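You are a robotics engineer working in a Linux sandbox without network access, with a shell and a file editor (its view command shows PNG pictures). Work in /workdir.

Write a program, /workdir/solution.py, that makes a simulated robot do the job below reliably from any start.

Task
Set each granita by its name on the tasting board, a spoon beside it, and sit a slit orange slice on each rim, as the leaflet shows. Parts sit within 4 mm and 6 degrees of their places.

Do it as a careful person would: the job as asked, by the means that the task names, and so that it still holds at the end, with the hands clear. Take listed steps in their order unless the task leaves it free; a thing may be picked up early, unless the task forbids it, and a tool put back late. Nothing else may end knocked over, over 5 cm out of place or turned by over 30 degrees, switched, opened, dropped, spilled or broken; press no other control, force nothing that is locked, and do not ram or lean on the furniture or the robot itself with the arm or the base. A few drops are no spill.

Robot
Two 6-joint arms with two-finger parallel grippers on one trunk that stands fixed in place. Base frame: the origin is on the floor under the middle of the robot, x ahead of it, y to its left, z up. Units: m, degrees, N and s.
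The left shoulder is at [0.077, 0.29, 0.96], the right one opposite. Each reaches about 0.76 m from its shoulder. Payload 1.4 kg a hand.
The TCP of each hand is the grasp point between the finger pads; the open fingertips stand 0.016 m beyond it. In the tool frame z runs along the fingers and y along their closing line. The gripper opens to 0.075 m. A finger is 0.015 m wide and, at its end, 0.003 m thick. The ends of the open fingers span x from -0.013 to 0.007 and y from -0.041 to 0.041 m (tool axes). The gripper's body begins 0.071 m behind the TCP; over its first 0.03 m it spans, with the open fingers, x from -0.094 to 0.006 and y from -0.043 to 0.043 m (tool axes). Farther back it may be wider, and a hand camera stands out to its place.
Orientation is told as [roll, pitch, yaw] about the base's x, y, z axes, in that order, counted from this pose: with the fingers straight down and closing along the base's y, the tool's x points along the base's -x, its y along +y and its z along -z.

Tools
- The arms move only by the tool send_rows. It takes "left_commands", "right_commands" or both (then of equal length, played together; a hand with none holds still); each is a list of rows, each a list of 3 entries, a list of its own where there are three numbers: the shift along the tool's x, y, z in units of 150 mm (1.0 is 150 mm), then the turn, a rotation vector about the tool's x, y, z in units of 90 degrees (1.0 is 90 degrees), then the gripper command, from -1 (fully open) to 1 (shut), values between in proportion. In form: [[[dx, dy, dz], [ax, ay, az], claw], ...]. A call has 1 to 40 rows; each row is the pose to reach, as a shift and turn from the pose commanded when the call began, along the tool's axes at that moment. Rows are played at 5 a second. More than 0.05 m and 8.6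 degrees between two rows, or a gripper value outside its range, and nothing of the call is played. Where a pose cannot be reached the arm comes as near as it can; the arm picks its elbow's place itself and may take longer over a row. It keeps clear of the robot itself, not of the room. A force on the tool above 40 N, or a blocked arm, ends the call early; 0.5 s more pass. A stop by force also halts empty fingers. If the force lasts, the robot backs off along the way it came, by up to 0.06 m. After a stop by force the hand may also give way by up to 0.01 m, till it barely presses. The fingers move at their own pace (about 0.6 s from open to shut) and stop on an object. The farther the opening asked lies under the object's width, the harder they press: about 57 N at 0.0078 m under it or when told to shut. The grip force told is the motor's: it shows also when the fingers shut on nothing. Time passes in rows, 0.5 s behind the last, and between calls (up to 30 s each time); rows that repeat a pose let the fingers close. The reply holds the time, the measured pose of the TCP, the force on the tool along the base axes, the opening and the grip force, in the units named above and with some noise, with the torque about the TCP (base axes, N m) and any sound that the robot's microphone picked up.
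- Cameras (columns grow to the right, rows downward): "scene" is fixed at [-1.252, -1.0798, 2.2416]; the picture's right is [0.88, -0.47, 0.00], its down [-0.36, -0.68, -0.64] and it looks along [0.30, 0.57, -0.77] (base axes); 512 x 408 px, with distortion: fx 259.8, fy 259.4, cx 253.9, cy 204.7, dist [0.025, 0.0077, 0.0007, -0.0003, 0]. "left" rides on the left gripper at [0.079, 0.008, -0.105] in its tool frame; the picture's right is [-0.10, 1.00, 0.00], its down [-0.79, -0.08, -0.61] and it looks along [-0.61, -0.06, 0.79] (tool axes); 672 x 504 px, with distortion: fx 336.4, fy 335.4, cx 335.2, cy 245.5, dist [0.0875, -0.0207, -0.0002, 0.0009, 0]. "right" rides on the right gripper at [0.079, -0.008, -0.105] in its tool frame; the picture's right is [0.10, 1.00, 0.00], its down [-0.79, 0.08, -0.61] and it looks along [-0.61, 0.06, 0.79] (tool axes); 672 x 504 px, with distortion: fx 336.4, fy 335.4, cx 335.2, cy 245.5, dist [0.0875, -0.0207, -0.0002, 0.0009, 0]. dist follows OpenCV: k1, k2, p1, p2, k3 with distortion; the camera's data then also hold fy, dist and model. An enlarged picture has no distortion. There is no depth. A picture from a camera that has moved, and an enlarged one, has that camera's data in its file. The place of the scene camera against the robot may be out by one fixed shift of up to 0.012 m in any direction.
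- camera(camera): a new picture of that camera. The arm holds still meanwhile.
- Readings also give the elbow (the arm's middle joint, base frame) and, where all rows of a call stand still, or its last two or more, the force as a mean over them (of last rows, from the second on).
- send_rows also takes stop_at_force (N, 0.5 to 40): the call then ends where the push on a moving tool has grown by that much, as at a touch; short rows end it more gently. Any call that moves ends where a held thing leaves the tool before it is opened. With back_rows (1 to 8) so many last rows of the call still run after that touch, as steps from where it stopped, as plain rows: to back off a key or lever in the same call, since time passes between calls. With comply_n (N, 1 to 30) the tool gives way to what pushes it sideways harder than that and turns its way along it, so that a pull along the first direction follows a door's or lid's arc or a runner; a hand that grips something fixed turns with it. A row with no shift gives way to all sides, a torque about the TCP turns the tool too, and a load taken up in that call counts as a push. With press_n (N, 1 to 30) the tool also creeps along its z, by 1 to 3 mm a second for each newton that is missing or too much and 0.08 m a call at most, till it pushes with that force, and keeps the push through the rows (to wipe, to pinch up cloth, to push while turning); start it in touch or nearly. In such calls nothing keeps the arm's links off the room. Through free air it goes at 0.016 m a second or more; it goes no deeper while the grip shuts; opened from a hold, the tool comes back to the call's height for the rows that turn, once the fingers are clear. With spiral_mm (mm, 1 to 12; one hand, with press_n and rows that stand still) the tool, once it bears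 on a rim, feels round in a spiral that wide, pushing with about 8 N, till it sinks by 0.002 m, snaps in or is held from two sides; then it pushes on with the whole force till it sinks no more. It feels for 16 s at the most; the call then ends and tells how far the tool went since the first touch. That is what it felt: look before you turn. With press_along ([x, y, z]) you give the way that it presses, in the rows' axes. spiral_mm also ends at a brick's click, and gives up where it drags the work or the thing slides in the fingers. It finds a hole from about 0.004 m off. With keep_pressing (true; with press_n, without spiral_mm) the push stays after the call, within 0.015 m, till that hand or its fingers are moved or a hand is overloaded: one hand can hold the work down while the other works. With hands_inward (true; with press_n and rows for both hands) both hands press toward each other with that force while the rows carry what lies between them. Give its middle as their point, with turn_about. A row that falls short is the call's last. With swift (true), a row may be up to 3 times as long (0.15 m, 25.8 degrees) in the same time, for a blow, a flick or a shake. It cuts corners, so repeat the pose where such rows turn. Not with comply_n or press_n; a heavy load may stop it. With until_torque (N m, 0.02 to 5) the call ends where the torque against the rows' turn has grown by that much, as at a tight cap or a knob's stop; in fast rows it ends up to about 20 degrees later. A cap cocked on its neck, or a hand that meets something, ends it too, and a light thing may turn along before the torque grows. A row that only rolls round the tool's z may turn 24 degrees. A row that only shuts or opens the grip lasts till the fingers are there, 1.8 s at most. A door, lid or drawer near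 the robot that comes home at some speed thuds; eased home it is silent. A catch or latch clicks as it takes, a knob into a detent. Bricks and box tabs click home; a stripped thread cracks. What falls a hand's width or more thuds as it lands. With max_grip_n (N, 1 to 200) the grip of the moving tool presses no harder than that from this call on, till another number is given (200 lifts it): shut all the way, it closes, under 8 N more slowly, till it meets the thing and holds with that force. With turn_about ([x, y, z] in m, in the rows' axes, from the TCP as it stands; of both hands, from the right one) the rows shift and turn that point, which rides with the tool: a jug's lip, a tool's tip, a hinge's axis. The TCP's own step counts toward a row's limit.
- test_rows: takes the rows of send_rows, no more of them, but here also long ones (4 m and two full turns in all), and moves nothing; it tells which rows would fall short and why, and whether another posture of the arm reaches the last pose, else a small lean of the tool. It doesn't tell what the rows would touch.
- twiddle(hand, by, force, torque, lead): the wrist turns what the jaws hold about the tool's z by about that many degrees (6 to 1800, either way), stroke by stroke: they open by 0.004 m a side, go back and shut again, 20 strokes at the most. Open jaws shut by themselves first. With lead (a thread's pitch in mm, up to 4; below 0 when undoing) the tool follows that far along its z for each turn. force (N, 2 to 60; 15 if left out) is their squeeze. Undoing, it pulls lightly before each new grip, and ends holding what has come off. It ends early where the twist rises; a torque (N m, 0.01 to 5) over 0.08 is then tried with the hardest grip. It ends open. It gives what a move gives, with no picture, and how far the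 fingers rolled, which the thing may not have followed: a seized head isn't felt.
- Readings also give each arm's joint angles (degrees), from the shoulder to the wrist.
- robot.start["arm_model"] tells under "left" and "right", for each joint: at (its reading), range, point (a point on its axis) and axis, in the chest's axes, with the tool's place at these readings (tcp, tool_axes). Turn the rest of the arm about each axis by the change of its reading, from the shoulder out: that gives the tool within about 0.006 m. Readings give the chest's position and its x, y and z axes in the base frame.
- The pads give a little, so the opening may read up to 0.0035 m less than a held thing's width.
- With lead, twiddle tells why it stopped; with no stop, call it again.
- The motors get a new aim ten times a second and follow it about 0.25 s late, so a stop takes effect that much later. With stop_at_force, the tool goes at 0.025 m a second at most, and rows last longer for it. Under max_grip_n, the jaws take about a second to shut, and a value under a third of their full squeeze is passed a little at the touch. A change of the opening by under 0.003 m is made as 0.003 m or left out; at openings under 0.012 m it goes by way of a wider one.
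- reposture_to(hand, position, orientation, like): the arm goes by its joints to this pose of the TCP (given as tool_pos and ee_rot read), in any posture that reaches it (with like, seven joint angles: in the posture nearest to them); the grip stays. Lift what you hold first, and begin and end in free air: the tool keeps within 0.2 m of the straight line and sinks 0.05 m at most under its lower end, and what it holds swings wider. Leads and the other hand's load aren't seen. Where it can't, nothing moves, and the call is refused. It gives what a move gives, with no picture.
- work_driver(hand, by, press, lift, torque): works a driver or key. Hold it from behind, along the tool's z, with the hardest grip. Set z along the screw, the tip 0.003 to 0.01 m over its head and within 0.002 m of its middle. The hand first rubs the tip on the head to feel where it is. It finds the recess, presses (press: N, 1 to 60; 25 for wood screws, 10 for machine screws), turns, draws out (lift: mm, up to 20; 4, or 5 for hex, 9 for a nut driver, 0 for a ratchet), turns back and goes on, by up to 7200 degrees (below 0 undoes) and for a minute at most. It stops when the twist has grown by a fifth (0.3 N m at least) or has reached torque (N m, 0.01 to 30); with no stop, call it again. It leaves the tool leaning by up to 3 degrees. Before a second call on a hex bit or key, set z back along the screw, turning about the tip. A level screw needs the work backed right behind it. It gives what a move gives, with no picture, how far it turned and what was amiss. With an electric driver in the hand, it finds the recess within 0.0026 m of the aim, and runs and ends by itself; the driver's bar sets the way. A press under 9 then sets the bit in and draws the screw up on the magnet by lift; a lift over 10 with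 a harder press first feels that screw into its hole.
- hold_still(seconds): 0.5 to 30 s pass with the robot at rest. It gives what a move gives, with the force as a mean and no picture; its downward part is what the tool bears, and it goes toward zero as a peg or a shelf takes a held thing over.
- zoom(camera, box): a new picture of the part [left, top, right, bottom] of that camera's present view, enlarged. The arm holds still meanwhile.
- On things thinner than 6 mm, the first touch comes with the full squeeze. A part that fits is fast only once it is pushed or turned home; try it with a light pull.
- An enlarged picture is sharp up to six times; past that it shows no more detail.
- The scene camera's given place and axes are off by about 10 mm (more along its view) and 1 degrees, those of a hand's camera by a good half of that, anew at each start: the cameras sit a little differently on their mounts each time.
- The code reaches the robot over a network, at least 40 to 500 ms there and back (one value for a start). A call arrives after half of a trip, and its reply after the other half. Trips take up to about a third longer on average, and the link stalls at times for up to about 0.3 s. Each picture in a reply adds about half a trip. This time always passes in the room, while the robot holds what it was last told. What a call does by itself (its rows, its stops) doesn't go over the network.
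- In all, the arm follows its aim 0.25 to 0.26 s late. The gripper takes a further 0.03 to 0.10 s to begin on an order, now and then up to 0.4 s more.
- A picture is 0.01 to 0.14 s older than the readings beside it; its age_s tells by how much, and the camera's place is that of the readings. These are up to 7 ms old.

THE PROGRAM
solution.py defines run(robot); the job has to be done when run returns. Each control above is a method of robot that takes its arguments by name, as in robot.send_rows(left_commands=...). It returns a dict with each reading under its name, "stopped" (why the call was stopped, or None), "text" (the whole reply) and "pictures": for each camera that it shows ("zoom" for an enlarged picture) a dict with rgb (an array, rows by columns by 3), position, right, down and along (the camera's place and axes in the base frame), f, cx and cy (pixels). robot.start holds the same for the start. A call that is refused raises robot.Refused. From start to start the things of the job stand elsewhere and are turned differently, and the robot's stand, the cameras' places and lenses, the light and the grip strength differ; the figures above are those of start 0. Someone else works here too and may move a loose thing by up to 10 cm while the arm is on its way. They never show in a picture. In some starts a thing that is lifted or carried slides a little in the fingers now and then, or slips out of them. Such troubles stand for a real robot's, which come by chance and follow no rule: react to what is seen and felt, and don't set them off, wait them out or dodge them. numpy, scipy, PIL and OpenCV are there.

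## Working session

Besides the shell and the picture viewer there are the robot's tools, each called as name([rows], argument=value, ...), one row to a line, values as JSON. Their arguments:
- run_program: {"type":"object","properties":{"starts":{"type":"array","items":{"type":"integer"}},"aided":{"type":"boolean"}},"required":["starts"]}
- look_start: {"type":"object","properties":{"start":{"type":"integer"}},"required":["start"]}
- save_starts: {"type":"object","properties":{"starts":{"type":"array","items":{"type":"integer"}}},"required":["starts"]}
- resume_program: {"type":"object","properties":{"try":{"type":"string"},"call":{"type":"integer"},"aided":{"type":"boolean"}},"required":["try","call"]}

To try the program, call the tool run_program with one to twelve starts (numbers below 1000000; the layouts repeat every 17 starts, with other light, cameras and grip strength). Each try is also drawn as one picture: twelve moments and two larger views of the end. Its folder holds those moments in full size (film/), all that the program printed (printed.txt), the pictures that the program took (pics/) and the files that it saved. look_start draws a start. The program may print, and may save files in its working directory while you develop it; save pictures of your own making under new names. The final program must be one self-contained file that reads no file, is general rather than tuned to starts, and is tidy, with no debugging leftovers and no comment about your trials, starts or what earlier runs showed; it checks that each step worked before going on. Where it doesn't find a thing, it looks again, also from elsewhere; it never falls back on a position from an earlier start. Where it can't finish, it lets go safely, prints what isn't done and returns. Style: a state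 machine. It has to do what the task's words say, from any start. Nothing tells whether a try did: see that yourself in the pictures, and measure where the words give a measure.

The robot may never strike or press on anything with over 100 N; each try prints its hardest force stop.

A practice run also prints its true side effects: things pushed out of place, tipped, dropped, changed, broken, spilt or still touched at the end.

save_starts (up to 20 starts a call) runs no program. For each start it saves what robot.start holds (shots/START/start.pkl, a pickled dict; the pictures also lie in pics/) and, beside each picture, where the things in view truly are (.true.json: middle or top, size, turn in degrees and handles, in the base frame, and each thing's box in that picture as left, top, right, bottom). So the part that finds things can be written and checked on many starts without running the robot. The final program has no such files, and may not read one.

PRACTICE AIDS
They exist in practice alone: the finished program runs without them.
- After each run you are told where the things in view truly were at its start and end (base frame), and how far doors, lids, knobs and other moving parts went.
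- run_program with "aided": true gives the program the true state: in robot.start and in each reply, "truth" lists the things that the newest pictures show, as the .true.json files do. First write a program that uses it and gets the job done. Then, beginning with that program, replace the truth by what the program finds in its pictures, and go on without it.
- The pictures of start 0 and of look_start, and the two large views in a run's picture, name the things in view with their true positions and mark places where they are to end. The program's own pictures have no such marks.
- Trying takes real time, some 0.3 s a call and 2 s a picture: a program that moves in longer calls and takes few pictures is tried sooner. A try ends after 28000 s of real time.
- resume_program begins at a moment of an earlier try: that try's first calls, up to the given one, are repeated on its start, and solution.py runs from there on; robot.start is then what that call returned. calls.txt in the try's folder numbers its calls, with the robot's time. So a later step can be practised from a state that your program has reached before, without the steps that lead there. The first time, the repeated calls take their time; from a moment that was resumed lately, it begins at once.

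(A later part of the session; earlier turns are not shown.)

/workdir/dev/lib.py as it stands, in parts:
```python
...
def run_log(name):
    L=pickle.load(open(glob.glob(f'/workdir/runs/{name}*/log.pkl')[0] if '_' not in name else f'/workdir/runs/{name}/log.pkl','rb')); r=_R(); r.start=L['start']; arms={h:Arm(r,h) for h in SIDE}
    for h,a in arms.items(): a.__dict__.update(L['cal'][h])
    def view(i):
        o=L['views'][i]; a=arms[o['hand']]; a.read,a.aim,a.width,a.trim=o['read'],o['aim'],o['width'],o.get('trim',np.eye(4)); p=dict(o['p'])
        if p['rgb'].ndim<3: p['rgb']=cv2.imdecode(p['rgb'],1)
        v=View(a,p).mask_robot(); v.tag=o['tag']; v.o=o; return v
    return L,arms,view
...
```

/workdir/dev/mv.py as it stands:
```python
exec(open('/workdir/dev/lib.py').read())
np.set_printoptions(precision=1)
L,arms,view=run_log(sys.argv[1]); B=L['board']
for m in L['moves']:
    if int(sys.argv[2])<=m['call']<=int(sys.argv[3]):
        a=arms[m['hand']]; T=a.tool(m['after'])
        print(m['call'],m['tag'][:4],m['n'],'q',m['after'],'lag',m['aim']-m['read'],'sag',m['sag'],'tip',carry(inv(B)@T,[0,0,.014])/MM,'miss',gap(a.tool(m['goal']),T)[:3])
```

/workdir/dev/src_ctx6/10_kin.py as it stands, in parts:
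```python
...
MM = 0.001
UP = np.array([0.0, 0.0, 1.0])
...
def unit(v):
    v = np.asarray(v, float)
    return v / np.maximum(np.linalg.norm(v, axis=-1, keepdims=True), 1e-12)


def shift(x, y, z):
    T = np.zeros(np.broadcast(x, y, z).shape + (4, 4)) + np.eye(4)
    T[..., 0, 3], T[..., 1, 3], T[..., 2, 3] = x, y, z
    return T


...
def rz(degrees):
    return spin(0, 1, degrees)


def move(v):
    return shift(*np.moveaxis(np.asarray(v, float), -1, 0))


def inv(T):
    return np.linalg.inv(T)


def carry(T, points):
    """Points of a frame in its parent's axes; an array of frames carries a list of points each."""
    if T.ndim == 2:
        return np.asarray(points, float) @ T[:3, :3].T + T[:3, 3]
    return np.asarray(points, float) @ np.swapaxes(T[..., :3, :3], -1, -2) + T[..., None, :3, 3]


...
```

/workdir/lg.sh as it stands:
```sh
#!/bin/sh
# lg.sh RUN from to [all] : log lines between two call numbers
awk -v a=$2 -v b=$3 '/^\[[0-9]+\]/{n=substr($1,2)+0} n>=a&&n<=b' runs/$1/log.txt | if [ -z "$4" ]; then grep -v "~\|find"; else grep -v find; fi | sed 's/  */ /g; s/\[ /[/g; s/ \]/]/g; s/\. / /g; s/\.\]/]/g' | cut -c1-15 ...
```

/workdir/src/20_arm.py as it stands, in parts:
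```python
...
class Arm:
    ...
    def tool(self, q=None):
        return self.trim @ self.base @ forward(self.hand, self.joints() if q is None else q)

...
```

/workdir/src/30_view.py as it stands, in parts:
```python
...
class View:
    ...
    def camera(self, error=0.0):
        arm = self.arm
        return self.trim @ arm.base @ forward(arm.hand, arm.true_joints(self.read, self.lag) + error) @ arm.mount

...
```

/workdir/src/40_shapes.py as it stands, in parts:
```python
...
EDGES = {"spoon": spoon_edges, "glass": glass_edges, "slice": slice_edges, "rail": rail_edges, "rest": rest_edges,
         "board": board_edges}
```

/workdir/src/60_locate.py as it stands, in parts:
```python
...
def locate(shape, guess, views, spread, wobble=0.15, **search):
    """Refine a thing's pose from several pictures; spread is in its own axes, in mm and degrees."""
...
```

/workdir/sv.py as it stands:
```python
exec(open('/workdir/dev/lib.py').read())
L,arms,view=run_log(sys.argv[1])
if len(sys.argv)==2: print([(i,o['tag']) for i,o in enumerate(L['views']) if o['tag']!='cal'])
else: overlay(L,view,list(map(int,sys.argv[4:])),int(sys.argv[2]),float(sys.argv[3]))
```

```bash
cd /workdir && cat >> dev/lib.py <<'E'
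def tr(L,o,name,near):
    T=o['truth'].values(); b=[t for t in T if 'tasting board' in t['name']][0]; I=L['board']@inv(move(b['centre'][:2]+[.768])@rz(b['yaw']))
    return min([I@move(t['centre'])@rz(t['yaw']) for t in T if name in t['name']],key=lambda p:np.linalg.norm(p[:3,3]-near))
E
cat > dev/hg2.py <<'E'
exec(open('/workdir/dev/lib.py').read())
np.set_printoptions(precision=1)
R=[]
for d in sorted(glob.glob(f'/workdir/runs/{sys.argv[1]}_*')):
    L,arms,view=run_log(os.path.basename(d)); B=L['board']; F=L['fits']; M=L['moves']; V=L['views']; last=None
    for i,f in enumerate(F):
        if f['who']=='put' and f['kind']=='glass':
            r=[x for x in F[:i] if x['who']=='reach_for'][-1]
            if r is last or r['guess'][2,3]>.8: continue
            last=r
            o=V[f['views'][0]]; v=view(f['views'][0]); T=v.arm.tool(); G=f['guess']; S=F[i-2]['pose']
            h=unit((S[:3,0]*np.sign(S[:3,0]@(S[:3,3]-v.camera()[:3,3])))*[1,1,0]); A=np.c_[h,np.cross(UP,h),UP]
            ts=tr(L,o,'slit',S[:3,3])[:3,3]
            b=(carry(f['pose'],[0,0,.083])+ts-tr(L,o,'granita',G[:3,3])[:3,3]-[0,0,.03]); b=carry(inv(T),b)
            n=r['views'][0]+1; v=view(n); o=V[n]; T2=v.arm.tool(); S0=r['guess']
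            rail=tr(L,o,'garnish rail',h)@shift(0,0,-.017); 
            P,g=locate(EDGES['rail'],rail,[v],[3.5,3.5,3.5,.5,.5,1])
            t0=tr(L,V[n-1],'slit',S0[:3,3])[:3,3]; t1=tr(L,o,'slit',carry(T2,b))[:3,3]
            home=carry(P,carry(inv(rail),t0)*[1,0,0]+[0,0,.031]); a=carry(inv(T2),home+t1-t0)
            e=(T[:3,:3]@(b-a))@A/MM; R.append(e)
            print(d[-2:],n,o['hand'][0],'m%.2f s%.2f'%(g.match,g.seen),'by rail',(T[:3,:3]@(a-(inv(T)@S)[:3,3]))@A/MM,'glass-rail',e)
print(np.mean(R,0),np.std(R,0))
E
python3 dev/hg2.py 017 | sed 's/  */ /g; s/\[ /[/g; s/\. /.0 /g; s/ \]/]/g'
```

```text
51 205 l m0.95 s0.16 by rail [0.9 -1.8 0.8] glass-rail [-1.2 1.5 -0.4]
51 220 r m0.50 s0.27 by rail [-0.7 -1.4 -1.4] glass-rail [0.0 1.6 -0.0]
51 235 l m0.95 s0.15 by rail [-0.8 -2.1 -1.0] glass-rail [2.2 1.9 -0.0]
51 250 l m0.97 s0.10 by rail [-1.1 -2.8 -0.9] glass-rail [0.3 2.4 0.4]
53 145 l m0.99 s0.15 by rail [-1.2 -2.4 -0.5] glass-rail [0.0 2.9 1.0]
53 193 l m0.98 s0.15 by rail [-2.4 -2.0 0.6] glass-rail [0.6 2.2 0.7]
53 208 l m0.99 s0.10 by rail [-0.0 -1.2 -1.6] glass-rail [-1.4 2.0 0.1]
53 223 r m0.99 s0.10 by rail [-2.6 -0.1 -8.4] glass-rail [-1.3 0.2 2.4]
54 134 l m0.91 s0.11 by rail [-1.6 -2.1 -0.6] glass-rail [-2.7 2.5 1.9]
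54 149 l m0.94 s0.15 by rail [-3.2 -0.2 -4.9] glass-rail [-0.7 0.0 1.1]
54 164 r m0.99 s0.14 by rail [-0.9 -0.8 -8.8] glass-rail [0.5 0.8 0.8]
54 179 r m0.99 s0.09 by rail [-0.9 -0.8 -9.2] glass-rail [-1.4 -0.1 0.7]
55 169 l m0.83 s0.15 by rail [-0.0 0.5 -1.1] glass-rail [-4.0 -0.3 0.6]
55 206 l m0.87 s0.15 by rail [-2.2 2.3 -1.6] glass-rail [0.2 -1.7 1.2]
55 233 l m0.91 s0.11 by rail [0.8 2.9 -3.3] glass-rail [-4.9 -1.6 2.4]
55 260 l m0.99 s0.10 by rail [-2.8 2.0 -2.9] glass-rail [-2.8 -1.5 2.4]
56 146 l m0.79 s0.16 by rail [0.6 -0.1 -2.1] glass-rail [-1.5 0.4 -0.0]
56 161 l m0.86 s0.10 by rail [1.1 0.7 -1.8] glass-rail [-2.8 0.7 0.2]
56 228 r m0.91 s0.15 by rail [-2.0 0.6 -5.9] glass-rail [-2.2 -0.9 0.2]
56 250 r m0.84 s0.12 by rail [-2.6 1.0 -3.5] glass-rail [-1.3 -1.4 0.3]
57 156 l m0.90 s0.15 by rail [-4.3 0.4 -3.0] glass-rail [1.8 -3.0 3.0]
58 149 l m0.90 s0.15 by rail [-3.1 -1.4 -0.3] glass-rail [-0.1 1.3 0.5]
58 213 l m0.96 s0.11 by rail [-2.5 -2.2 1.1] glass-rail [0.8 2.1 -1.9]
58 233 r m0.61 s0.24 by rail [-4.7 0.1 -3.6] glass-rail [6.2 0.3 0.5]
59 113 l m0.89 s0.15 by rail [-0.7 -1.3 -1.6] glass-rail [2.3 0.7 -0.7]
59 139 l m0.90 s0.10 by rail [-1.8 -2.0 -2.6] glass-rail [0.9 1.7 0.6]
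59 154 l m0.87 s0.15 by rail [-1.7 -1.8 0.2] glass-rail [0.4 1.6 -0.1]
59 180 r m0.95 s0.11 by rail [0.4 -2.4 -4.8] glass-rail [-0.4 1.4 -0.4]
60 187 l m0.60 s0.33 by rail [-3.9 0.6 1.3] glass-rail [-0.1 1.1 1.3]
60 223 l m0.62 s0.37 by rail [-2.4 2.9 1.8] glass-rail [-1.7 -1.8 0.3]
60 265 l m0.00 s0.00 by rail [-45.4 -104.6 12.1] glass-rail [44.8 104.7 -11.2]
60 302 l m0.85 s0.12 by rail [-3.9 1.5 -0.6] glass-rail [-0.8 -0.6 -0.1]
62 146 l m0.93 s0.14 by rail [-4.1 -2.1 -2.4] glass-rail [0.9 2.4 1.1]
62 161 l m0.97 s0.15 by rail [-2.3 -2.3 -1.7] glass-rail [-0.4 2.4 1.4]
62 181 l m0.91 s0.10 by rail [-4.0 -2.8 -3.7] glass-rail [0.3 2.6 2.0]
62 240 r m0.98 s0.10 by rail [-3.6 2.2 -4.7] glass-rail [0.5 -2.7 0.8]
[0.9 3.5 0.4] [7.7 17.2 2.2]
```

```bash
cd /workdir && python3 sv.py 017_start54 2 1 162 163 164 165; ./lg.sh 017_start54 707 750 all | grep -v close_ups
```

```text
[708] choose slice
 inspect slice [161, 162] m0.73 s0.90 [1.6 0.3 0.4 -0 -0.5 0.4] [-89.1 -202.3 13.6] yaw-96.6 tilt90.0 roll0.7 | true [-87.7 -201.7 13] y-102 t90
[713] pick slice the mint slice right
 ~ reach_for [-0.6 -1.1 -4.3] > [0 -0.3 1.1] [-0 0 -0.1] 1
 reach_for slice [163] m0.55 s1.00 [0.5 0.6 1.5 -0 0.1 0] [-87.6 -202 14.1] yaw83.4 tilt90.0 roll-0.7 | true [-87.7 -201.7 13] y-102 t90
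 ~ reach_for [-1.7 -0.2 -2.2] > [-1.7 -0.2 -2.2] [-0.3 0.2 0.2] 0
 ~ reach_for [1.3 2.9 2.1] > [0.5 0.1 -0.1] [-0.3 0.2 -0.2] 3
 grip w1.9 f8.1
[726] lift slice
 ~ lift [-0.1 -0.4 0.5] > [-0.1 -0.4 0.5] [-0 0.1 0] 0
 ~ lift [-1.1 -0.5 -1.5] > [-1.1 -0.5 -1.5] [-0.2 0.4 0.1] 0
 ~ lift [-0.3 -0.7 -0.4] > [-0.3 -0.7 -0.4] [-0.1 0 -0.1] 0
 look_in_hand slice [164] m0.48 s0.54 [0.1 0.3 0.2 -0 0 -0] [-87.9 -202.1 46.7] yaw82.9 tilt89.6 roll-0.7 | true [-87.7 -201.7 46] y30 t90
 look_in_hand slice [164] m0.75 s0.44 [0.9 6.5 -0.5 0 0.3 -0] [-88.5 -201.1 52.8] yaw83.2 tilt89.6 roll-0.7 | true [-87.7 -201.7 46] y30 t90
[730] transfer slice
[731] put slice
 ~ put [-1 -0.5 -3.2] > [0.5 -0.1 -0.9] [0 -0.1 -0.1] 3
 look_in_hand slice [165] m0.90 s0.40 [0.1 0.2 0.1 -0 0 -0] [14.1 -11.6 104.9] yaw54.9 tilt90.1 roll-0.0 | true [13.3 -13.7 96] y76 t90
 look_in_hand slice [165] m0.91 s0.40 [0.4 0.2 0.1 0 0.2 -0] [14.3 -11.3 104.9] yaw55.0 tilt90.1 roll-0.0 | true [13.3 -13.7 96] y76 t90
 put glass [165] m0.56 s0.62 [1.4 -0.1 0.9 -0.1 0.1 -0] [35.5 18 49.9] yaw-0.0 tilt0.2 | true [34.9 16.2 49] y-30 t0
 ~ hang [-0.1 -0.6 -0.6] > [-0.1 -0.6 -0.6] [0.3 0.2 0.2] 0
 ~ hang [-0.2 -2.2 -0.3] > [-0.3 -1.9 0.1] [-0.2 -0.1 -0.3] 1
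 ~ hang [1.1 3 0.4] > [0.4 2.8 -0.5] [0 -0.4 -0.1] 3
 ~ let_go [0.6 -0.3 -4.9] > [0.6 -0.7 -2.9] [-0.3 0.6 -0.1] 2
[749] check slice
 inspect slice [167, 169] m0.69 s1.00 [0.1 0.2 1.2 0 0.2 1] [14.1 -12.6 79.2] yaw55.2 tilt90.0 roll1.0 | true [14.4 -12.8 79] y52 t90
 ==> the mint slice not done
```

View /workdir/m.png

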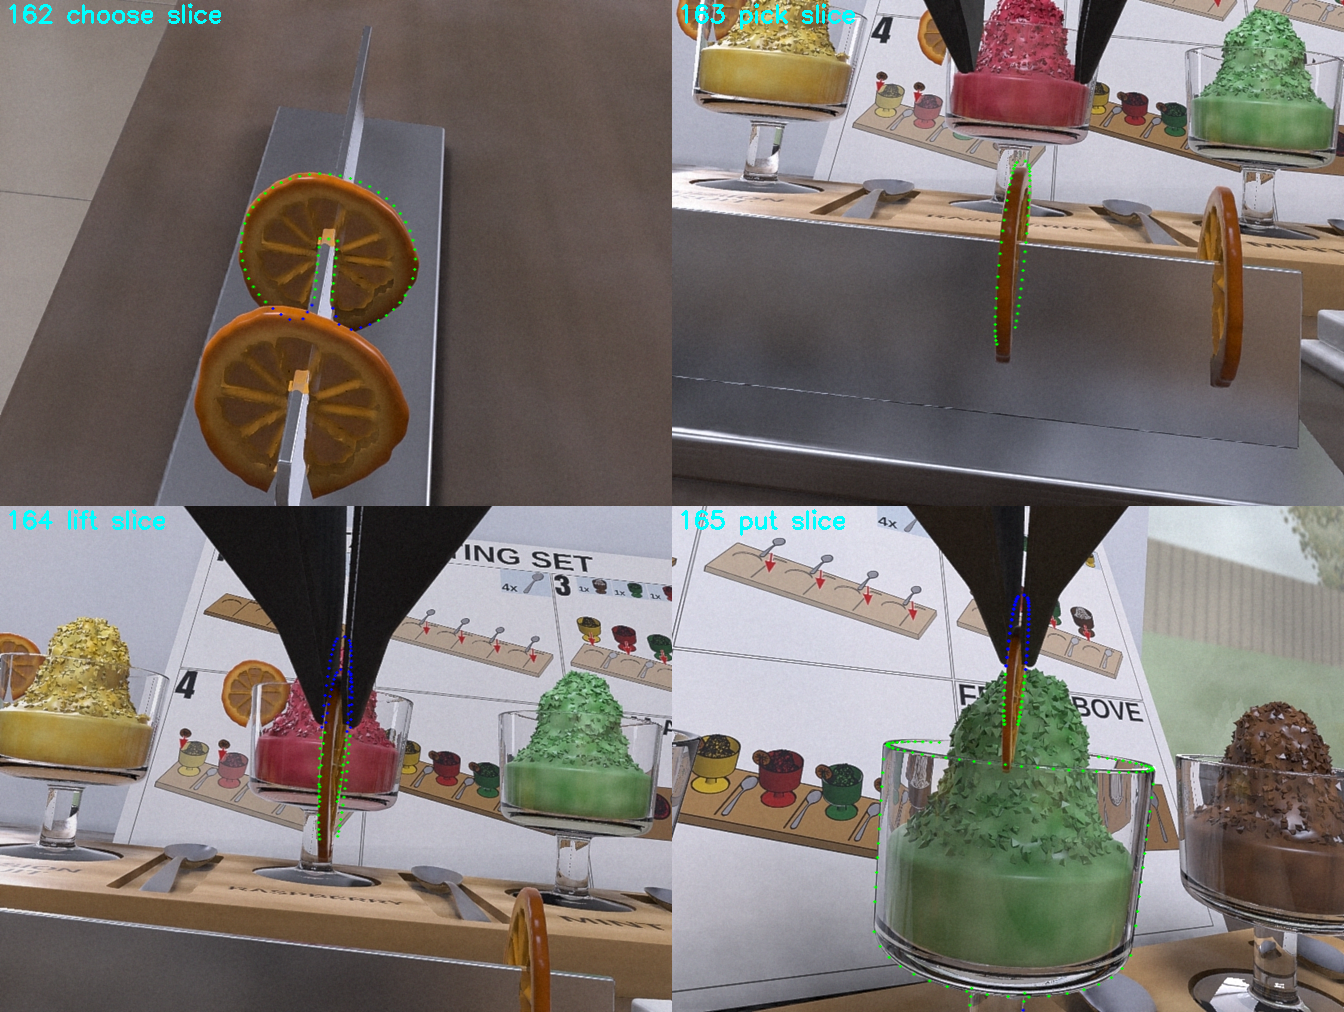

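```bash
cd /workdir && python3 dev/mv.py 017_start57 993 1020 | sed 's/  */ /g; s/\[ /[/g; s/\. /.0 /g' | head -14;  ./lg.sh 017_start57 995 1021 all | head -20; sed -n '1005,1021p' runs/017_start57/calls.txt | cut -c1-200; cat src/70_space.py
```

```text
993 pick 2 q [-32.9 39.5 127.2 -48.4 10.1 5.9] lag [-1.5 -3.1 -0.5 -1.1 2.0 1.8] sag [-1.1 -1.1 -0.1 0.5 1.4 1.0 ] tip [-121.7 -134.5 16.8] miss [-1.1 1.6 -4.1]
994 pick 2 q [-32.9 38.5 127.3 -48.4 9.3 5.9] lag [-1.4 -2.6 -0.6 -0.4 0.6 1.7] sag [-1.1 -0.8 -0.1 0.5 1.7 1.0 ] tip [-117.9 -133.3 25.0 ] miss [0.4 -2.0 3.9]
995 pick 2 q [-32.8 39.5 127.2 -48.8 9.7 5.9] lag [-1.5 0.7 -0.6 -1.0 2.8 1.7] sag [-1.1 -1.0 -0.1 0.5 1.8 1.0 ] tip [-121.0 -133.7 17.9] miss [-0.4 1.1 -3.0 ]
996 pick 2 q [-32.9 39.1 127.2 -48.7 9.5 5.9] lag [-1.3 -2.7 -0.6 -0.5 0.5 1.7] sag [-1.1 -1.0 -0.1 0.5 1.8 1.0 ] tip [-118.9 -133.6 21.4] miss [-0.5 -0.8 0.5]
997 pick 2 q [-32.9 39.2 127.2 -48.7 10.2 5.9] lag [-1.4 -2.1 -0.6 2.2 2.4 1.7] sag [-1.1 -1.0 -0.1 0.5 1.6 1.0 ] tip [-121.1 -132.5 20.9] miss [0.8 1.1 -0.2]
998 pick 2 q [-32.9 39.1 127.2 -48.7 9.7 5.9] lag [-1.4 -1.9 -0.6 1.4 0.5 1.7] sag [-1.1 -1.0 -0.1 0.5 1.6 1.0 ] tip [-119.4 -133.0 21.4] miss [0.2 -0.4 0.6]
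1001 lift 4 q [-32.8 37.1 127.4 -47.2 9.6 5.9] lag [-1.3 -2.7 0.7 2.4 0.8 1.6] sag [-1.1 -1.0 -0.1 0.7 1.5 1.0 ] tip [-119.4 -132.8 31.5] miss [-0.6 -0.5 0.0 ]
1002 lift 4 q [-31.6 35.3 127.2 -45.0 9.6 5.8] lag [-0.9 -2.8 -0.9 2.4 0.8 1.7] sag [-1.4 -1.0 -0.1 0.7 1.5 1.0 ] tip [-128.4 -127.0 40.7] miss [5.0 8.3 -0.6]
1003 lift 2 q [-33.0 35.3 127.1 -44.9 9.6 5.9] lag [-1.7 -2.0 -0.5 1.6 0.8 1.5] sag [-1.2 -1.0 -0.1 0.7 1.5 1.0 ] tip [-117.8 -132.6 40.7] miss [-0.6 -2.0 0.1]
1004 lift 2 q [-32.9 35.3 127.1 -44.9 10.2 5.9] lag [-1.4 -2.0 -0.6 1.6 2.4 1.7] sag [-1.2 -1.0 -0.1 0.7 1.5 1.0 ] tip [-119.6 -131.7 40.9] miss [0.1 0.2 -0.0 ]
1005 lift 5 q [-32.2 32.5 127.3 -42.4 10.0 5.8] lag [-0.7 -2.7 0.6 2.6 -0.0 1.7] sag [-1.4 -1.0 -0.2 0.8 1.3 0.9] tip [-125.4 -129.4 54.4] miss [2.6 5.3 -0.1]
1006 lift 2 q [-33.3 32.6 127.3 -42.2 9.8 5.9] lag [-1.3 -2.0 0.4 1.6 -0.1 1.5] sag [-1.1 -1.0 -0.2 0.8 1.2 0.9] tip [-116.8 -135.1 53.3] miss [-2.6 -3.3 -0.9]
1007 lift 2 q [-32.3 32.6 127.3 -42.2 9.4 5.8] lag [-0.8 -2.0 0.3 -1.1 0.7 1.7] sag [-1.4 -1.0 -0.2 0.8 1.2 0.9] tip [-123.1 -131.8 52.9] miss [0.7 3.2 -1.3]
1008 lift 2 q [-32.7 32.5 127.3 -42.4 9.5 5.9] lag [-1.5 -2.0 0.4 -1.2 0.4 1.5] sag [-1.3 -1.0 -0.2 0.6 1.2 0.9] tip [-119.7 -132.8 54.1] miss [-0.4 -0.5 -0.1]
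[1000] lift slice
 ~ lift [-0.6 -0.5 0.1] > [-0.6 -0.5 0.1] [-0.1 -0.1 -0.1] 0
 ~ lift [5.1 8.5 -0.6] > [0.6 -0.3 -0.4] [0.2 -0.2 0.4] 2
 ~ lift [2.8 5.5 -0.1] > [-0.5 -0.3 -0.4] [-0.1 -0 -0.1] 3
 look_in_hand slice [219] m0.46 s0.54 [0.1 2 -0.1 0 -0 0] [-122.2 -132.8 46.7] yaw67.4 tilt89.7 roll-0.6 | true [-119.3 -132.9 45] y29 t90
 look_in_hand slice [219] m0.66 s0.44 [0.8 6.3 -0.1 0 -0.3 0] [-122 -132 50.9] yaw67.1 tilt89.7 roll-0.6 | true [-119.3 -132.9 45] y29 t90
[1009] transfer slice
[1010] put slice
!!! Setback('the left arm did not get where it was sent')
[1013] recover slice
[1013] lift slice
 look_in_hand slice [220] m0.77 s0.42 [0 0.6 0.1 -0 -0 0] [-231 15.6 117.5] yaw12.5 tilt91.1 roll-0.6 | true [-226.8 12 114] y100 t91
 look_in_hand slice [220] m0.81 s0.42 [0.5 1.2 0.2 0 -0.2 0] [-230.5 15.7 118.1] yaw12.3 tilt91.1 roll-0.6 | true [-226.8 12 114] y100 t91
[1014] transfer slice
!!! Setback('the left arm did not get where it was sent')
[1015] recover slice
[1015] lift slice
 look_in_hand slice [221] m0.78 s0.42 [0 0.2 0 0 -0 0] [-230.1 23.6 138.4] yaw12.4 tilt93.8 roll0.4 | true [-226.8 16 130] y92 t93
 look_in_hand slice [221] m0.82 s0.42 [0.5 -0 0 0 -0.2 0] [-229.6 23.7 138.2] yaw12.2 tilt93.8 roll0.4 | true [-226.8 16 130] y92 t93
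[1016] transfer slice
1005 2021.2 s send_rows
1006 2022.8 s send_rows
1007 2024.3 s send_rows
1008 2025.9 s send_rows
1009 2026.2 s zoom
1010 2032.4 s send_rows
1011 2034.6 s send_rows
1012 2036.2 s send_rows
1013 2037.7 s send_rows
1014 2038.0 s zoom
1015 2039.2 s send_rows
1016 2039.4 s zoom
1017 2040.6 s send_rows
1018 2040.8 s zoom
1019 2042.3 s send_rows


# ---------------------------------------------------------------- free space

# A solid is (low corner, high corner) in mm: a box if these are x, y, z, a ring or disc if they are radius, z.
SOLIDS = {
    "spoon": [((-59, -5, 0), (-25, 5, 6)), ((-25, -3, 3), (22, 3, 8.5)), ((22, -12.3, 0), (59, 12.3, 8))],
    "glass": [((35.4, 70), (37.8, 86)), ((-9, 37), (36.3, 69)), ((-9, 69), (25, 78)), ((-9, 78), (20, 90)),
              ((-9, 78), (18.5, 96)), ((-9, 78), (16, 102)), ((-9, 78), (11, 107)), ((-9, 0), (8, 40)), ((-9, 0), (28, 4))],
    "slice": [((-9, -1.5), (16, 1.5))],
    "garnish": [((-9, -7), (20, 7))],
    "rail": [((-75, -22, 0), (75, 22, 4)), ((-70, -1, 0), (70, 1, 34))],
    "rest": [((-85, -52, 0), (85, 52, 5)), ((-80, 28, 0), (80, 51, 14)), ((-80, -51, 0), (80, -41, 14))],
    "board": [((-245, -75, -18), (245, 75, -4)), ((-245, 63, -4), (245, 75, 0)), ((-245, -75, -4), (245, -63, 0))]
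    + [((-243.5 + k * PITCH, -75, -4), (min(245, -156.5 + k * PITCH), 75, 0)) for k in range(5)],
    "backdrop": [((-260, 110 + z / 5, z), (260, 300, z + 70)) for z in range(-20, 200, 70)] + [((-900, 300, 0), (900, 900, 900))],
    "robot": [((-120, -435, 0), (172, 435, 867)), ((-120, -80, 0), (60, 80, 1700)),
              ((0, 245, 0), (115, 355, 1000)), ((0, -355, 0), (115, -245, 1000))],
    "parked": [((-140, -50, 0), (290, 50, 390))],
}
SKYLINE = TABLE + 0.125   # nothing that stands on the table is taller


@functools.cache
def hull(kind):
    """Points on a kind of thing that span its solids."""
    return np.vstack([np.array(list(itertools.product(*zip(low, high)))) * MM if len(low) == 3 else
                      np.vstack([circle(high[0], z, 14)[:, 0] for z in (low[1], high[1])]) for low, high in SOLIDS[kind]])


def distance(points, things, floor=TABLE):
    """Distance in mm from each point to the table or the nearest of the things."""
    flat = points.reshape(-1, 3)
    least = (flat[:, 2] - floor) / MM
    for thing in things:
        size = np.linalg.norm(hull(thing.kind), axis=1).max()
        near = np.flatnonzero(np.sum((flat - thing.pose[:3, 3]) ** 2, axis=1) < (size + 0.075) ** 2)
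        local = carry(inv(thing.pose), flat[near]) / MM
        if len(SOLIDS[thing.kind][0][0]) == 2:
            local = np.c_[np.hypot(local[:, 0], local[:, 1]), local[:, 2]]
        for low, high in SOLIDS[thing.kind] * bool(len(near)):
            out = np.maximum(low - local, local - high)
            least[near] = np.minimum(least[near], np.linalg.norm(np.maximum(out, 0), axis=1) + np.minimum(out.max(axis=1), 0))
    return least.reshape(points.shape[:-1])


def hand_balls(width):
    """Balls (x, y, z, radius in mm) that cover the hand, with more room the farther from the fingertips."""
    balls = []
    for z in (12.5, 8, 2, -5, -13, -23, -35, -48, -63):
        r = np.interp(-z, [-14, 0, 13, 32, 63], [1.4, 2.5, 3.7, 7.5, 13])
        for x in np.linspace(FINGER_FACE - r, FINGER_FACE - END_WIDTH + 0.9 * (z - FINGER_END) + r, 4 + (z < 0)):
            balls += [(x, side * (width / MM / 2 + r), z, r + max(0, -z - 13) * 0.08) for side in (1, -1)]
    balls += [(x, y, -82, 22) for x in (-10, -44, -78) for y in (-34, 0, 34)]
    balls += [(-44, 0, -120, 40), (-44, 0, -166, 50), (76, 0, -122, 26), (42, 0, -130, 14), (12, 0, -130, 14)]
    return np.array(balls)


def clearance(arm, q, width, things, load=None):
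    """Least room in mm that hand, arm and load (points in tool axes) have in each posture."""
    balls = hand_balls(width)
    if load is not None:
        balls = np.vstack([balls, np.c_[load / MM, np.zeros(len(load))]])
    elbow, end = (link[:, None, :3, 3] for link in links(arm.hand, q)[:2])
    forearm = elbow + (end - elbow) * np.linspace(0, 1, 4)[:, None]
    points = np.concatenate([carry(arm.tool(q), balls[:, :3] * MM), forearm], axis=1)
    return (distance(points, things) - np.r_[balls[:, 3], 55, 45, 45, 50]).min(axis=1)


def line_of_sight(arm, q, point, things, beyond):
    """Least room in mm round the camera's line to a point, from so far off that point."""
    eyes = (arm.tool(q) @ arm.mount)[:, :3, 3]
    return distance(np.linspace(point + beyond * unit(eyes - point), eyes, 22), things, 0).min(axis=0)


def strain(arm, q):
    """How awkward postures are: near the joints' ends, nearly stretched or with the wrist twisted."""
    spare = arm.spare(q)
    cost = np.sum(np.maximum(0, 1 - spare / [15, 15, 25, 14, 18, 14]) ** 2 * [3, 3, 8, 3, 3, 3], axis=-1)
    cost += np.sum((q[..., 4:] / 150) ** 2, axis=-1)
    return np.where(spare.min(axis=-1) > 1.5, cost + 3 * np.maximum(0, 4 - spare.min(axis=-1)), np.inf)


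def stations(arm, q, level=False):
    """A posture, and others that are raised from it and drawn back toward the shoulder, the lowest first."""
    T = arm.tool(q)
    back = unit((shoulder(arm.hand) - T[:3, 3]) * [1, 1, 0])
    rise, pull = np.array([(15, 0), (15, 70), (35, 10), (35, 70), (35, 130), (35, 190), (80, 25), (80, 90), (130, 45), (130, 110)]).T * MM
    raised = arm.solve(move(rise[:, None] * UP + pull[:, None] * back) @ T)
    raised = np.vstack([raised] + [q - [0, lift, -0.5 * lift, 0.3 * lift, 0, 0] for lift in (12, 25) if not level])
    return [q] + list(raised[strain(arm, raised) < 12])


def route(arm, goal, things, room, load=None, level=False):
    """Postures that lead to a goal posture with so much room; level keeps a load upright.

    A loaded hand takes the shortest way. An empty one keeps over the skyline where it can.
    """
    def leg(a, b):
        return arm.line(arm.tool(a), arm.tool(b)) if level else np.linspace(a, b, int(length(a, b) / 12) + 2)[1:]

    def length(a, b):
        return np.linalg.norm((a - b) * [10, 9, 6, 4, 3, 2])

    def keeps(values, wanted, gone, slope):
        ramps = np.minimum(values[0] + slope * gone, values[-1] + slope * (gone[-1] - gone))
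        return (values >= np.minimum(wanted, ramps - 1.5)).all()

    def ways(detours):
        for first, second in pairs:
            direct = leg(first, second)
            for via in stations(arm, direct[len(direct) // 2], level)[1:] if detours else [second]:
                yield np.vstack([start, leg(start, first), leg(first, via), leg(via, second), leg(second, goal)])

    start = arm.joints()
    pairs = sorted(itertools.product(stations(arm, start, level), stations(arm, goal, level)),
                   key=lambda pair: 1.2 * length(start, pair[0]) + length(*pair) + 1.2 * length(pair[1], goal))
    for high, detours, wanted in [(load is None, False, room), (False, False, room), (False, False, room / 2),
                                  (False, True, room), (False, True, room / 3)]:
        for knots in ways(detours):
            tips = arm.tool(knots)[:, :3, 3] / MM
            gone = np.r_[0, np.cumsum(np.linalg.norm(np.diff(tips, axis=0), axis=1))]
            if (keeps(arm.spare(knots).min(axis=1), 2, gone, 0) and np.abs(np.diff(knots, axis=0)).max() < 25
                    and keeps(tips[:, 2], high * SKYLINE / MM, gone, 0.5)
                    and keeps(clearance(arm, knots, arm.width, things, load), wanted, gone, 0.15)):
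                return knots[1:]
    raise Setback(f"the {arm.hand} arm has no free way")


def viewpoint(arm, at, things, reach=0.26, elevation=60, heading=None, roll=None, floor=TABLE):
    """The posture for seeing a point clear of the fingers that is nearest to the wishes given, or None."""
    headings, elevations, rolls, scales = combinations(
        range(-165, 166, 15), range(15, 91, 7), range(-110, 111, 22), (0.85, 1, 1.2, 1.5, 1.9))
    tools = (move(at) @ rz(headings) @ ry(elevations - 90) @ rz(rolls) @ shift(0, 0, reach * scales)
             @ ry(17) @ DOWN @ move(-arm.mount[:3, 3]))
    q = arm.solve(tools)
    cost = np.abs(elevations - elevation) / 10 + 6 * np.abs(np.log(scales)) + np.abs(q - arm.joints()).max(axis=1) / 120
    cost += np.abs(q[:, 4]) / 100 + (np.abs(rolls) / 100 if roll is None else np.abs(rolls - roll) / 15)
    cost += 2 * strain(arm, q) + (0 if heading is None else np.abs(wrap(headings - heading)) / 15)
    order = np.argsort(cost)[:min(600, np.isfinite(cost).sum())]
    for k in range(0, len(order), 50):
        batch = q[order[k:k + 50]]
        balls = hand_balls(arm.width) * MM
        lowest = (carry(arm.tool(batch), balls[:, :3])[..., 2] - balls[:, 3]).min(axis=1)
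        free = (lowest > floor) & (clearance(arm, batch, arm.width, things) > 24)
        free &= line_of_sight(arm, batch, at, things, 0.065) > 10
        if free.any():
            return batch[free][0]
    return None
```

```bash
cd /workdir && python3 dev/mv.py 017_start55 410 425 | sed 's/  */ /g; s/\[ /[/g; s/\. /.0 /g' | head -14; python3 dev/mv.py 017_start57 335 362 | sed 's/  */ /g; s/\[ /[/g; s/\. /.0 /g; s/sag \[[^]]*\]//' | head -24; python3 dev/mv.py 017_start62 428 440 | sed 's/  */ /g; s/\[ /[/g; s/\. /.0 /g; s/sag \[[^]]*\]//'; ./lg.sh 017_start54 452 461
```

```text
410 put 3 q [34.6 72.0 38.6 5.4 10.0 7.9] lag [-0.5 -2.9 1.2 -4.3 1.0 1.0 ] sag [-0.1 -0.1 0.4 -0.5 -0.0 -0.1] tip [-232.1 2.4 98.3] miss [1.2 1.5 7.8]
411 put 2 q [34.5 72.0 39.3 4.7 10.0 7.9] lag [-0.3 -2.2 1.6 -4.2 0.6 0.8] sag [-0.1 -0.1 0.7 -0.5 -0.0 -0.1] tip [-231.2 2.4 94.5] miss [1.9 0.4 4.1]
412 put 2 q [34.5 71.9 39.6 4.6 10.0 7.8] lag [-0.3 -2.1 1.6 -3.5 0.6 -0.7] sag [-0.1 -0.1 0.8 -0.5 -0.0 -0.1] tip [-230.9 1.8 93.2] miss [0.8 0.5 2.8]
413 put 2 q [34.5 71.7 40.6 4.4 10.0 7.8] lag [-0.3 -1.9 1.0 -3.3 0.6 -0.3] sag [-0.1 -0.1 0.5 -0.5 -0.0 -0.1] tip [-229.9 -0.0 89.4] miss [-0.9 -0.4 -1.0 ]
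415 put 8 q [34.9 79.6 21.4 20.9 8.5 9.6] lag [0.5 0.2 -0.1 -0.6 -1.3 1.0 ] sag [0.0 -0.4 0.8 -0.4 -0.1 -0.1] tip [-227.5 -1.3 85.8] miss [1.3 -0.9 -6.2]
416 put 2 q [35.1 79.9 21.0 21.9 8.5 9.7] lag [0.2 -0.4 0.3 -0.3 1.2 0.7] sag [0.0 -0.4 1.2 -0.3 -0.1 -0.1] tip [-227.6 -4.5 81.9] miss [-2.0 -0.4 -10.0 ]
417 put 2 q [35.0 79.7 21.1 22.4 8.6 9.7] lag [0.3 0.1 0.2 -0.1 -1.4 0.7] sag [0.0 -0.4 1.5 -0.1 -0.2 -0.1] tip [-226.6 -5.2 81.9] miss [-2.5 -2.0 -9.9]
418 put 2 q [35.1 81.2 17.9 24.9 8.5 9.7] lag [0.3 -1.5 3.3 -3.4 -0.9 0.7] sag [0.0 -0.4 1.9 -0.1 -0.2 -0.1] tip [-225.8 -7.1 80.1] miss [-4.4 -2.7 -11.4]
419 put 2 q [35.6 81.4 19.7 20.7 8.1 9.9] lag [-0.1 -0.3 1.5 -0.2 -0.6 0.9] sag [0.0 -0.4 2.4 0.4 -0.2 -0.2] tip [-234.1 -3.7 77.6] miss [-1.1 5.3 -14.7]
420 put 2 q [35.5 81.1 20.1 20.9 8.1 9.9] lag [-0.8 0.2 1.1 3.6 -0.9 -1.1] sag [-0.2 -0.4 2.3 0.8 -0.2 -0.2] tip [-232.4 -3.9 77.2] miss [-1.4 3.5 -14.7]
421 put 2 q [35.4 79.8 22.8 19.4 8.1 9.9] lag [-0.4 1.1 -1.5 5.4 -2.2 -0.3] sag [-0.2 -0.4 1.9 1.3 -0.2 -0.2] tip [-231.6 -3.9 77.2] miss [-0.6 1.5 -14.2]
422 put 2 q [35.4 80.6 22.1 20.0 8.1 9.9] lag [-0.4 -0.8 -0.8 3.8 -2.2 -0.4] sag [-0.2 -0.4 1.4 1.7 -0.2 -0.2] tip [-230.5 -5.0 70.7] miss [-1.6 0.7 -20.6]
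424 reco 1 q [35.4 80.7 20.2 21.5 7.9 9.9] lag [-0.4 -0.5 1.9 -0.6 -0.8 -0.4] sag [-0.2 -0.4 1.4 1.7 -0.2 -0.2] tip [-230.6 -4.2 79.1] miss [-0.5 -1.3 1.8]
335 lift 7 q [1.9 15.6 145.5 -44.8 -3.8 2.5] lag [0.1 -2.5 -1.5 -0.7 -0.6 -0.2]  tip [227.3 -145.8 83.1] miss [-1.5 0.1 -4.2]
336 lift 2 q [1.9 15.3 145.5 -44.8 -3.8 2.5] lag [0.1 -2.5 -1.0 -1.3 -0.6 -0.2]  tip [227.2 -144.8 86.0 ] miss [-0.1 -0.0 -1.5]
338 tran 28 q [35.6 74.3 32.5 11.0 15.8 11.3] lag [0.2 1.8 -4.0 -2.0 -0.5 -0.2]  tip [-226.0 -6.0 96.7] miss [-1.8 -0.4 -2.2]
339 put 3 q [35.6 75.1 32.2 9.9 16.5 11.9] lag [0.1 1.3 0.5 -3.6 0.5 1.2]  tip [-229.1 -5.5 93.3] miss [-1.5 1.6 3.7]
340 put 2 q [35.7 75.3 32.7 7.7 16.3 11.8] lag [0.1 0.2 0.7 -2.0 -1.3 0.9]  tip [-231.1 -2.0 94.4] miss [2.0 3.5 4.5]
341 put 2 q [35.6 75.2 32.9 7.6 16.2 11.9] lag [0.1 0.5 -0.0 0.9 -1.7 0.8]  tip [-230.6 -1.9 94.0 ] miss [1.8 2.8 4.7]
342 put 2 q [35.7 75.3 32.7 7.7 16.1 11.9] lag [0.1 0.3 0.4 1.3 -2.0 0.8]  tip [-230.8 -1.7 94.3] miss [2.1 3.1 5.1]
343 put 2 q [35.7 75.3 32.7 7.8 15.9 11.9] lag [0.1 0.4 0.2 2.0 -2.1 0.8]  tip [-230.9 -1.8 94.2] miss [1.9 3.1 5.0 ]
344 put 2 q [35.9 75.2 32.8 8.0 15.5 11.9] lag [0.0 0.5 0.1 2.5 -2.0 0.8]  tip [-230.9 -2.5 93.7] miss [1.3 3.0 4.4]
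345 put 2 q [35.9 75.3 32.6 8.1 15.2 11.9] lag [0.1 0.3 0.4 3.0 -2.1 0.9]  tip [-230.7 -1.9 93.7] miss [2.2 2.4 4.3]
346 put 2 q [36.1 75.1 33.0 8.2 15.1 11.9] lag [-0.0 0.6 -0.2 3.7 -2.2 0.8]  tip [-232.2 -4.4 92.3] miss [-0.3 3.7 3.0 ]
348 lift 7 q [36.2 74.7 28.4 17.1 14.3 11.9] lag [0.1 1.2 -1.9 -0.4 -0.9 0.8]  tip [-225.0 -11.4 103.0 ] miss [-6.2 -7.4 -14.4]
349 lift 2 q [36.2 74.7 28.2 15.9 14.2 11.9] lag [0.1 0.3 -2.3 -3.4 1.0 0.8]  tip [-227.6 -8.8 107.9] miss [-3.5 -4.7 -10.5]
350 lift 2 q [36.2 74.7 28.1 14.9 14.5 11.9] lag [0.1 0.3 -2.5 -3.1 0.7 0.9]  tip [-229.8 -6.8 112.2] miss [-1.6 -2.9 -6.0 ]
351 lift 2 q [36.2 74.9 27.9 13.2 14.7 11.9] lag [0.1 0.2 -1.7 -2.4 0.8 0.8]  tip [-233.0 -3.6 117.2] miss [1.1 0.0 -0.3]
353 tran 5 q [36.9 71.6 36.7 11.7 10.7 16.8] lag [0.4 -3.8 -0.0 -3.4 -1.2 1.4]  tip [-218.9 -9.6 93.4] miss [-1.3 -5.8 -15.4]
354 put 5 q [37.1 71.6 37.7 10.0 11.6 16.9] lag [0.3 -3.5 0.5 -4.2 0.8 1.3]  tip [-223.5 -11.7 90.8] miss [-3.3 -1.4 -6.1]
355 put 2 q [37.1 71.5 35.9 9.5 10.9 16.8] lag [0.1 -2.2 -1.1 -3.5 -1.3 1.0 ]  tip [-226.5 -4.9 108.6] miss [3.0 1.4 11.1]
356 put 2 q [37.1 71.6 38.2 9.0 11.1 16.8] lag [0.1 -2.5 0.1 -3.5 1.0 0.9]  tip [-223.9 -10.4 90.3] miss [-2.2 -1.1 -6.7]
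357 put 2 q [37.1 71.5 37.2 9.0 11.1 16.9] lag [0.1 -2.3 -1.8 -2.5 0.5 1.3]  tip [-226.1 -7.8 99.6] miss [0.4 0.7 2.5]
358 put 2 q [37.1 71.6 37.7 8.9 11.2 17.0 ] lag [0.2 -2.4 0.1 -2.5 0.4 1.4]  tip [-225.3 -9.0 95.4] miss [-0.5 -0.1 -1.7]
360 put 8 q [36.5 65.8 55.8 -9.8 12.9 15.3] lag [-0.4 -3.8 0.7 -3.8 0.8 -0.3]  tip [-220.7 -12.2 90.8] miss [-0.3 1.1 -3.6]
361 put 2 q [36.4 65.4 56.0 -8.4 12.4 15.3] lag [-0.2 -3.6 -0.1 -0.3 -1.2 0.0 ]  tip [-217.2 -13.1 88.8] miss [-1.4 -2.6 -5.3]
362 put 2 q [36.4 65.5 56.0 -10.1 13.0 15.2] lag [-0.3 -2.7 0.0 -3.7 0.8 0.1]  tip [-220.8 -11.4 94.5] miss [0.1 0.9 0.7]
429 tran 26 q [-29.3 71.6 37.4 9.3 -9.1 -9.7] lag [-0.4 0.7 -1.5 -0.7 0.8 0.3]  tip [68.6 0.4 98.3] miss [-1.0 -0.7 -4.5]
430 put 4 q [-29.0 72.0 39.0 7.0 -9.4 -10.1] lag [0.3 0.9 0.7 -4.0 -0.6 -1.3]  tip [65.9 2.5 88.7] miss [0.2 1.1 -1.1]
432 put 8 q [-28.7 66.7 56.8 -12.3 -10.3 -8.9] lag [0.4 -3.9 1.1 -4.3 -0.8 0.6]  tip [63.1 -1.2 83.0 ] miss [-0.1 -0.3 -4.7]
433 put 2 q [-28.6 66.4 57.2 -12.1 -10.3 -8.9] lag [0.2 -3.8 0.1 -0.8 -0.4 0.2]  tip [61.7 -1.9 83.0 ] miss [-0.8 1.5 -4.5]
434 put 2 q [-28.6 66.4 56.7 -11.5 -10.4 -8.3] lag [0.2 -2.8 -1.8 -1.0 -0.3 0.3]  tip [62.0 -1.8 84.8] miss [-1.3 0.9 -2.8]
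436 lift 7 q [-28.5 63.5 56.0 -9.2 -10.4 -8.3] lag [0.2 -3.3 -2.6 0.4 -0.4 0.1]  tip [62.1 0.4 117.0 ] miss [1.2 0.6 3.5]
437 lift 2 q [-28.6 63.5 55.9 -9.1 -10.3 -8.3] lag [0.3 -2.6 -1.6 0.3 -1.0 0.1]  tip [62.7 0.2 117.0 ] miss [1.7 -0.9 2.9]
438 lift 2 q [-28.5 63.5 55.9 -8.3 -10.3 -8.3] lag [0.2 -2.5 -1.7 -0.3 -1.1 -0.0 ]  tip [61.4 -1.1 114.3] miss [0.5 0.6 0.5]
440 tran 7 q [-28.9 71.2 37.4 8.4 -9.3 -10.4] lag [-0.6 1.4 -2.7 0.4 0.9 -1.2]  tip [65.3 6.0 106.2] miss [2.0 2.0 3.9]
[457] lift glass
 look_in_hand glass [115] m0.51 s0.69 [1.4 -1 1 -0.4 -2 0] [-329.7 -16.8 61.5] yaw71.4 tilt1.8 | true [-327.3 -15.9 59] y-22 t0
 look_in_hand glass [115] m0.52 s0.69 [1.4 -1.1 1.1 -0.5 -2.1 0] [-329.7 -16.9 61.5] yaw71.4 tilt1.8 | true [-327.3 -15.9 59] y-22 t0
[460] transfer glass
!!! Setback('a glass cannot be set down the way it is held')
[460] recover glass
[460] lift glass
 look_in_hand glass [116] m0.51 s0.69 [0.1 -0.1 -0.1 -0.1 -0 0] [-329.6 -16.6 61.6] yaw71.4 tilt1.8 | true [-327.3 -15.9 59] y-22 t0
 look_in_hand glass [116] m0.51 s0.69 [0.1 -0.1 -0 -0.1 -0 0] [-329.7 -16.7 61.6] yaw71.4 tilt1.8 | true [-327.3 -15.9 59] y-22 t0
[461] transfer glass
!!! Setback('a glass cannot be set down the way it is held')
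[461] recover glass
[461] lift glass
 look_in_hand glass [117] m0.51 s0.69 [-0 -0.1 0 -0.1 -0.1 0] [-329.6 -16.8 61.6] yaw71.4 tilt1.9 | true [-327.3 -15.9 59] y-22 t0
 look_in_hand glass [117] m0.51 s0.69 [-0.1 -0.1 0.1 -0.1 -0 0] [-329.7 -16.8 61.6] yaw71.4 tilt1.8 | true [-327.3 -15.9 59] y-22 t0
```

```bash
cd /workdir && ./lg.sh 017_start55 394 422;  ./lg.sh 017_start57 261 277; ./lg.sh 017_start57 321 400 | grep -v close_ups
```

```text
[394] pick glass the passion fruit glass right
 reach_for glass [111] m0.61 s0.49 [-0.5 -1.1 -0.2 -0.4 0.3 0] [367.3 -170 35.7] yaw73.2 tilt0.7 | true [366 -171 35] y-81 t0
 grip w3.7 f30.2
[406] lift glass
 look_in_hand glass [112] m0.59 s0.65 [0.2 -0.7 0.7 -1.1 -1.3 0] [366 -171 62.9] yaw73.4 tilt1.8 | true [367 -171 63] y-81 t1
 look_in_hand glass [112] m0.56 s0.66 [0.2 -1 0.7 -1.3 -1.4 0] [366 -171.1 62.9] yaw73.4 tilt2.0 | true [367 -171 63] y-81 t1
[408] transfer glass
[409] put glass
 look_in_hand glass [113] m0.38 s0.67 [5.8 1.2 0.4 1.7 -1.5 0] [-200.2 20 62.9] yaw136.1 tilt2.2 | true [-202 23 59] y-14 t4
 look_in_hand glass [113] m0.59 s0.67 [11.5 0.8 -3 1.4 -5.1 0] [-201.8 21.7 59.4] yaw136.0 tilt5.3 | true [-202 23 59] y-14 t4
 put board [113] m0.00 s0.00 [0 0 0 0 0 0] 
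 look_in_hand glass [114] m0.48 s0.68 [1.4 -2.2 2.4 -1.3 -0.7 -0] [-201.2 18.3 50.9] yaw136.3 tilt1.7 | true [-200 17 51] y-14 t3
 look_in_hand glass [114] m0.53 s0.68 [0.2 -4.4 2 -3.2 -0.2 -0] [-200.4 18.1 50.4] yaw136.3 tilt3.4 | true [-200 17 51] y-14 t3
 put board [114] m0.98 s0.02 [0.1 -0 -0.2 -0.2 -0 -0.1] 
!!! Setback("the way is beyond the right arm's reach")
[261] pick glass the passion fruit glass right
 reach_for glass [76] m0.64 s0.47 [-1.3 -0.3 -0.2 -0.1 0.3 -0] [293.5 -192.6 35] yaw73.0 tilt0.2 | true [292.7 -192.1 35] y-35 t0
 grip w3.9 f27.7
[271] lift glass
 look_in_hand glass [77] m0.58 s0.51 [0.9 -0.3 0.5 -0.6 -0.9 -0] [293.1 -191.9 59.8] yaw73.0 tilt1.0 | true [292.7 -192.1 60] y-34 t0
 look_in_hand glass [77] m0.61 s0.51 [2.2 -0.7 1.4 -1.2 -2.8 0] [292.8 -192.4 60.7] yaw73.0 tilt3.0 | true [292.7 -192.1 60] y-34 t0
[273] transfer glass
!!! Setback('the right arm was stopped: stopped in row 7 (right hand): the held thing left the tool; the commanded pose is now the measured one')
[274] recover glass
[321] pick glass the passion fruit glass right
 reach_for glass [96] m0.57 s0.45 [-1.4 -1.2 -0.2 -0.1 0.5 0] [262.7 -154.9 34.7] yaw89.0 tilt0.6 | true [262.3 -154.6 35] y-47 t0
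 grip w4.3 f28.4
[334] lift glass
 look_in_hand glass [97] m0.50 s0.51 [0.5 0.4 0.3 -0.2 -1.2 -0] [261.1 -155.5 60] yaw88.6 tilt1.0 | true [262.3 -155.6 60] y-48 t0
 look_in_hand glass [97] m0.51 s0.51 [0.4 0.4 0.3 -0.2 -1.2 -0] [261 -155.6 60] yaw88.6 tilt1.1 | true [262.3 -155.6 60] y-48 t0
[337] transfer glass
[338] put glass
 look_in_hand glass [98] m0.28 s0.49 [2.5 1.3 -2.5 1.3 -0.6 0] [-204.9 18.5 63.5] yaw143.8 tilt1.5 | true [-205.7 18.6 55] y15 t5
 look_in_hand glass [98] m0.43 s0.40 [1.6 5.1 -6.9 5.2 -6.9 0] [-199.7 14.5 58.5] yaw143.6 tilt8.9 | true [-205.7 18.6 55] y15 t5
 put board [98] m0.00 s0.00 [0 0 0 0 0 0] 
!!! Setback("the way is beyond the right arm's reach")
[347] recover glass
[347] lift glass
 look_in_hand glass [99] m0.46 s0.42 [-3 -0 -2.2 0 0.1 0] [-198.4 13.7 81.1] yaw143.4 tilt8.8 | true [-207.7 20.6 78] y14 t5
 look_in_hand glass [99] m0.57 s0.44 [4.9 2.2 -5.3 1.1 5.3 -0] [-209.8 20.3 79.6] yaw143.8 tilt5.9 | true [-207.7 20.6 78] y14 t5
[352] transfer glass
[353] put glass
 look_in_hand glass [100] m0.56 s0.42 [-0.2 0.2 -0.1 0.1 0.3 -0] [-198.6 16.7 61.3] yaw144.0 tilt0.6 | true [-197.7 17.5 59] y15 t1
 look_in_hand glass [100] m0.46 s0.44 [2.5 -0 1.5 -0.2 -2.4 -0] [-198.9 16.9 62.8] yaw144.0 tilt2.0 | true [-197.7 17.5 59] y15 t1
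 put board [100] m0.00 s0.00 [0 0 0 0 0 0] 
!!! Setback('the right arm was stopped: stopped in row 4 (right hand): the arm was blocked; the commanded pose is now the measured one')
[365] recover glass
[365] lift glass
 look_in_hand glass [101] m0.58 s0.44 [2 -0.1 -0.6 0 -1 -0] [-196.4 16.6 84] yaw144.5 tilt6.7 | true [-196.8 15.4 82] y16 t6
 look_in_hand glass [101] m0.56 s0.44 [2.9 -0.2 -0.1 -0 -1.9 -0] [-196.4 16.5 84.5] yaw144.5 tilt7.6 | true [-196.8 15.4 82] y16 t6
[368] transfer glass
[369] put glass
 look_in_hand glass [102] m0.54 s0.43 [0.1 0.1 0.4 -0 -0.2 -0] [-197.7 17.5 62.7] yaw144.1 tilt0.3 | true [-196.7 17.4 61] y16 t1
 look_in_hand glass [102] m0.52 s0.43 [1.1 -0.1 0.8 -0.3 -1.3 -0] [-197.7 17.4 63.2] yaw144.1 tilt0.9 | true [-196.7 17.4 61] y16 t1
 put board [102] m0.00 s0.00 [0 0 0 0 0 0] 
[392] check glass
 inspect glass [104, 106] m0.58 s1.00 [2 -0.6 -0.3 -0 -1.5 -0] [-198.2 18.8 48.7] yaw144.0 tilt1.5 | true [-196.7 17.4 49] y16 t0
 ==> the passion fruit glass DONE
```

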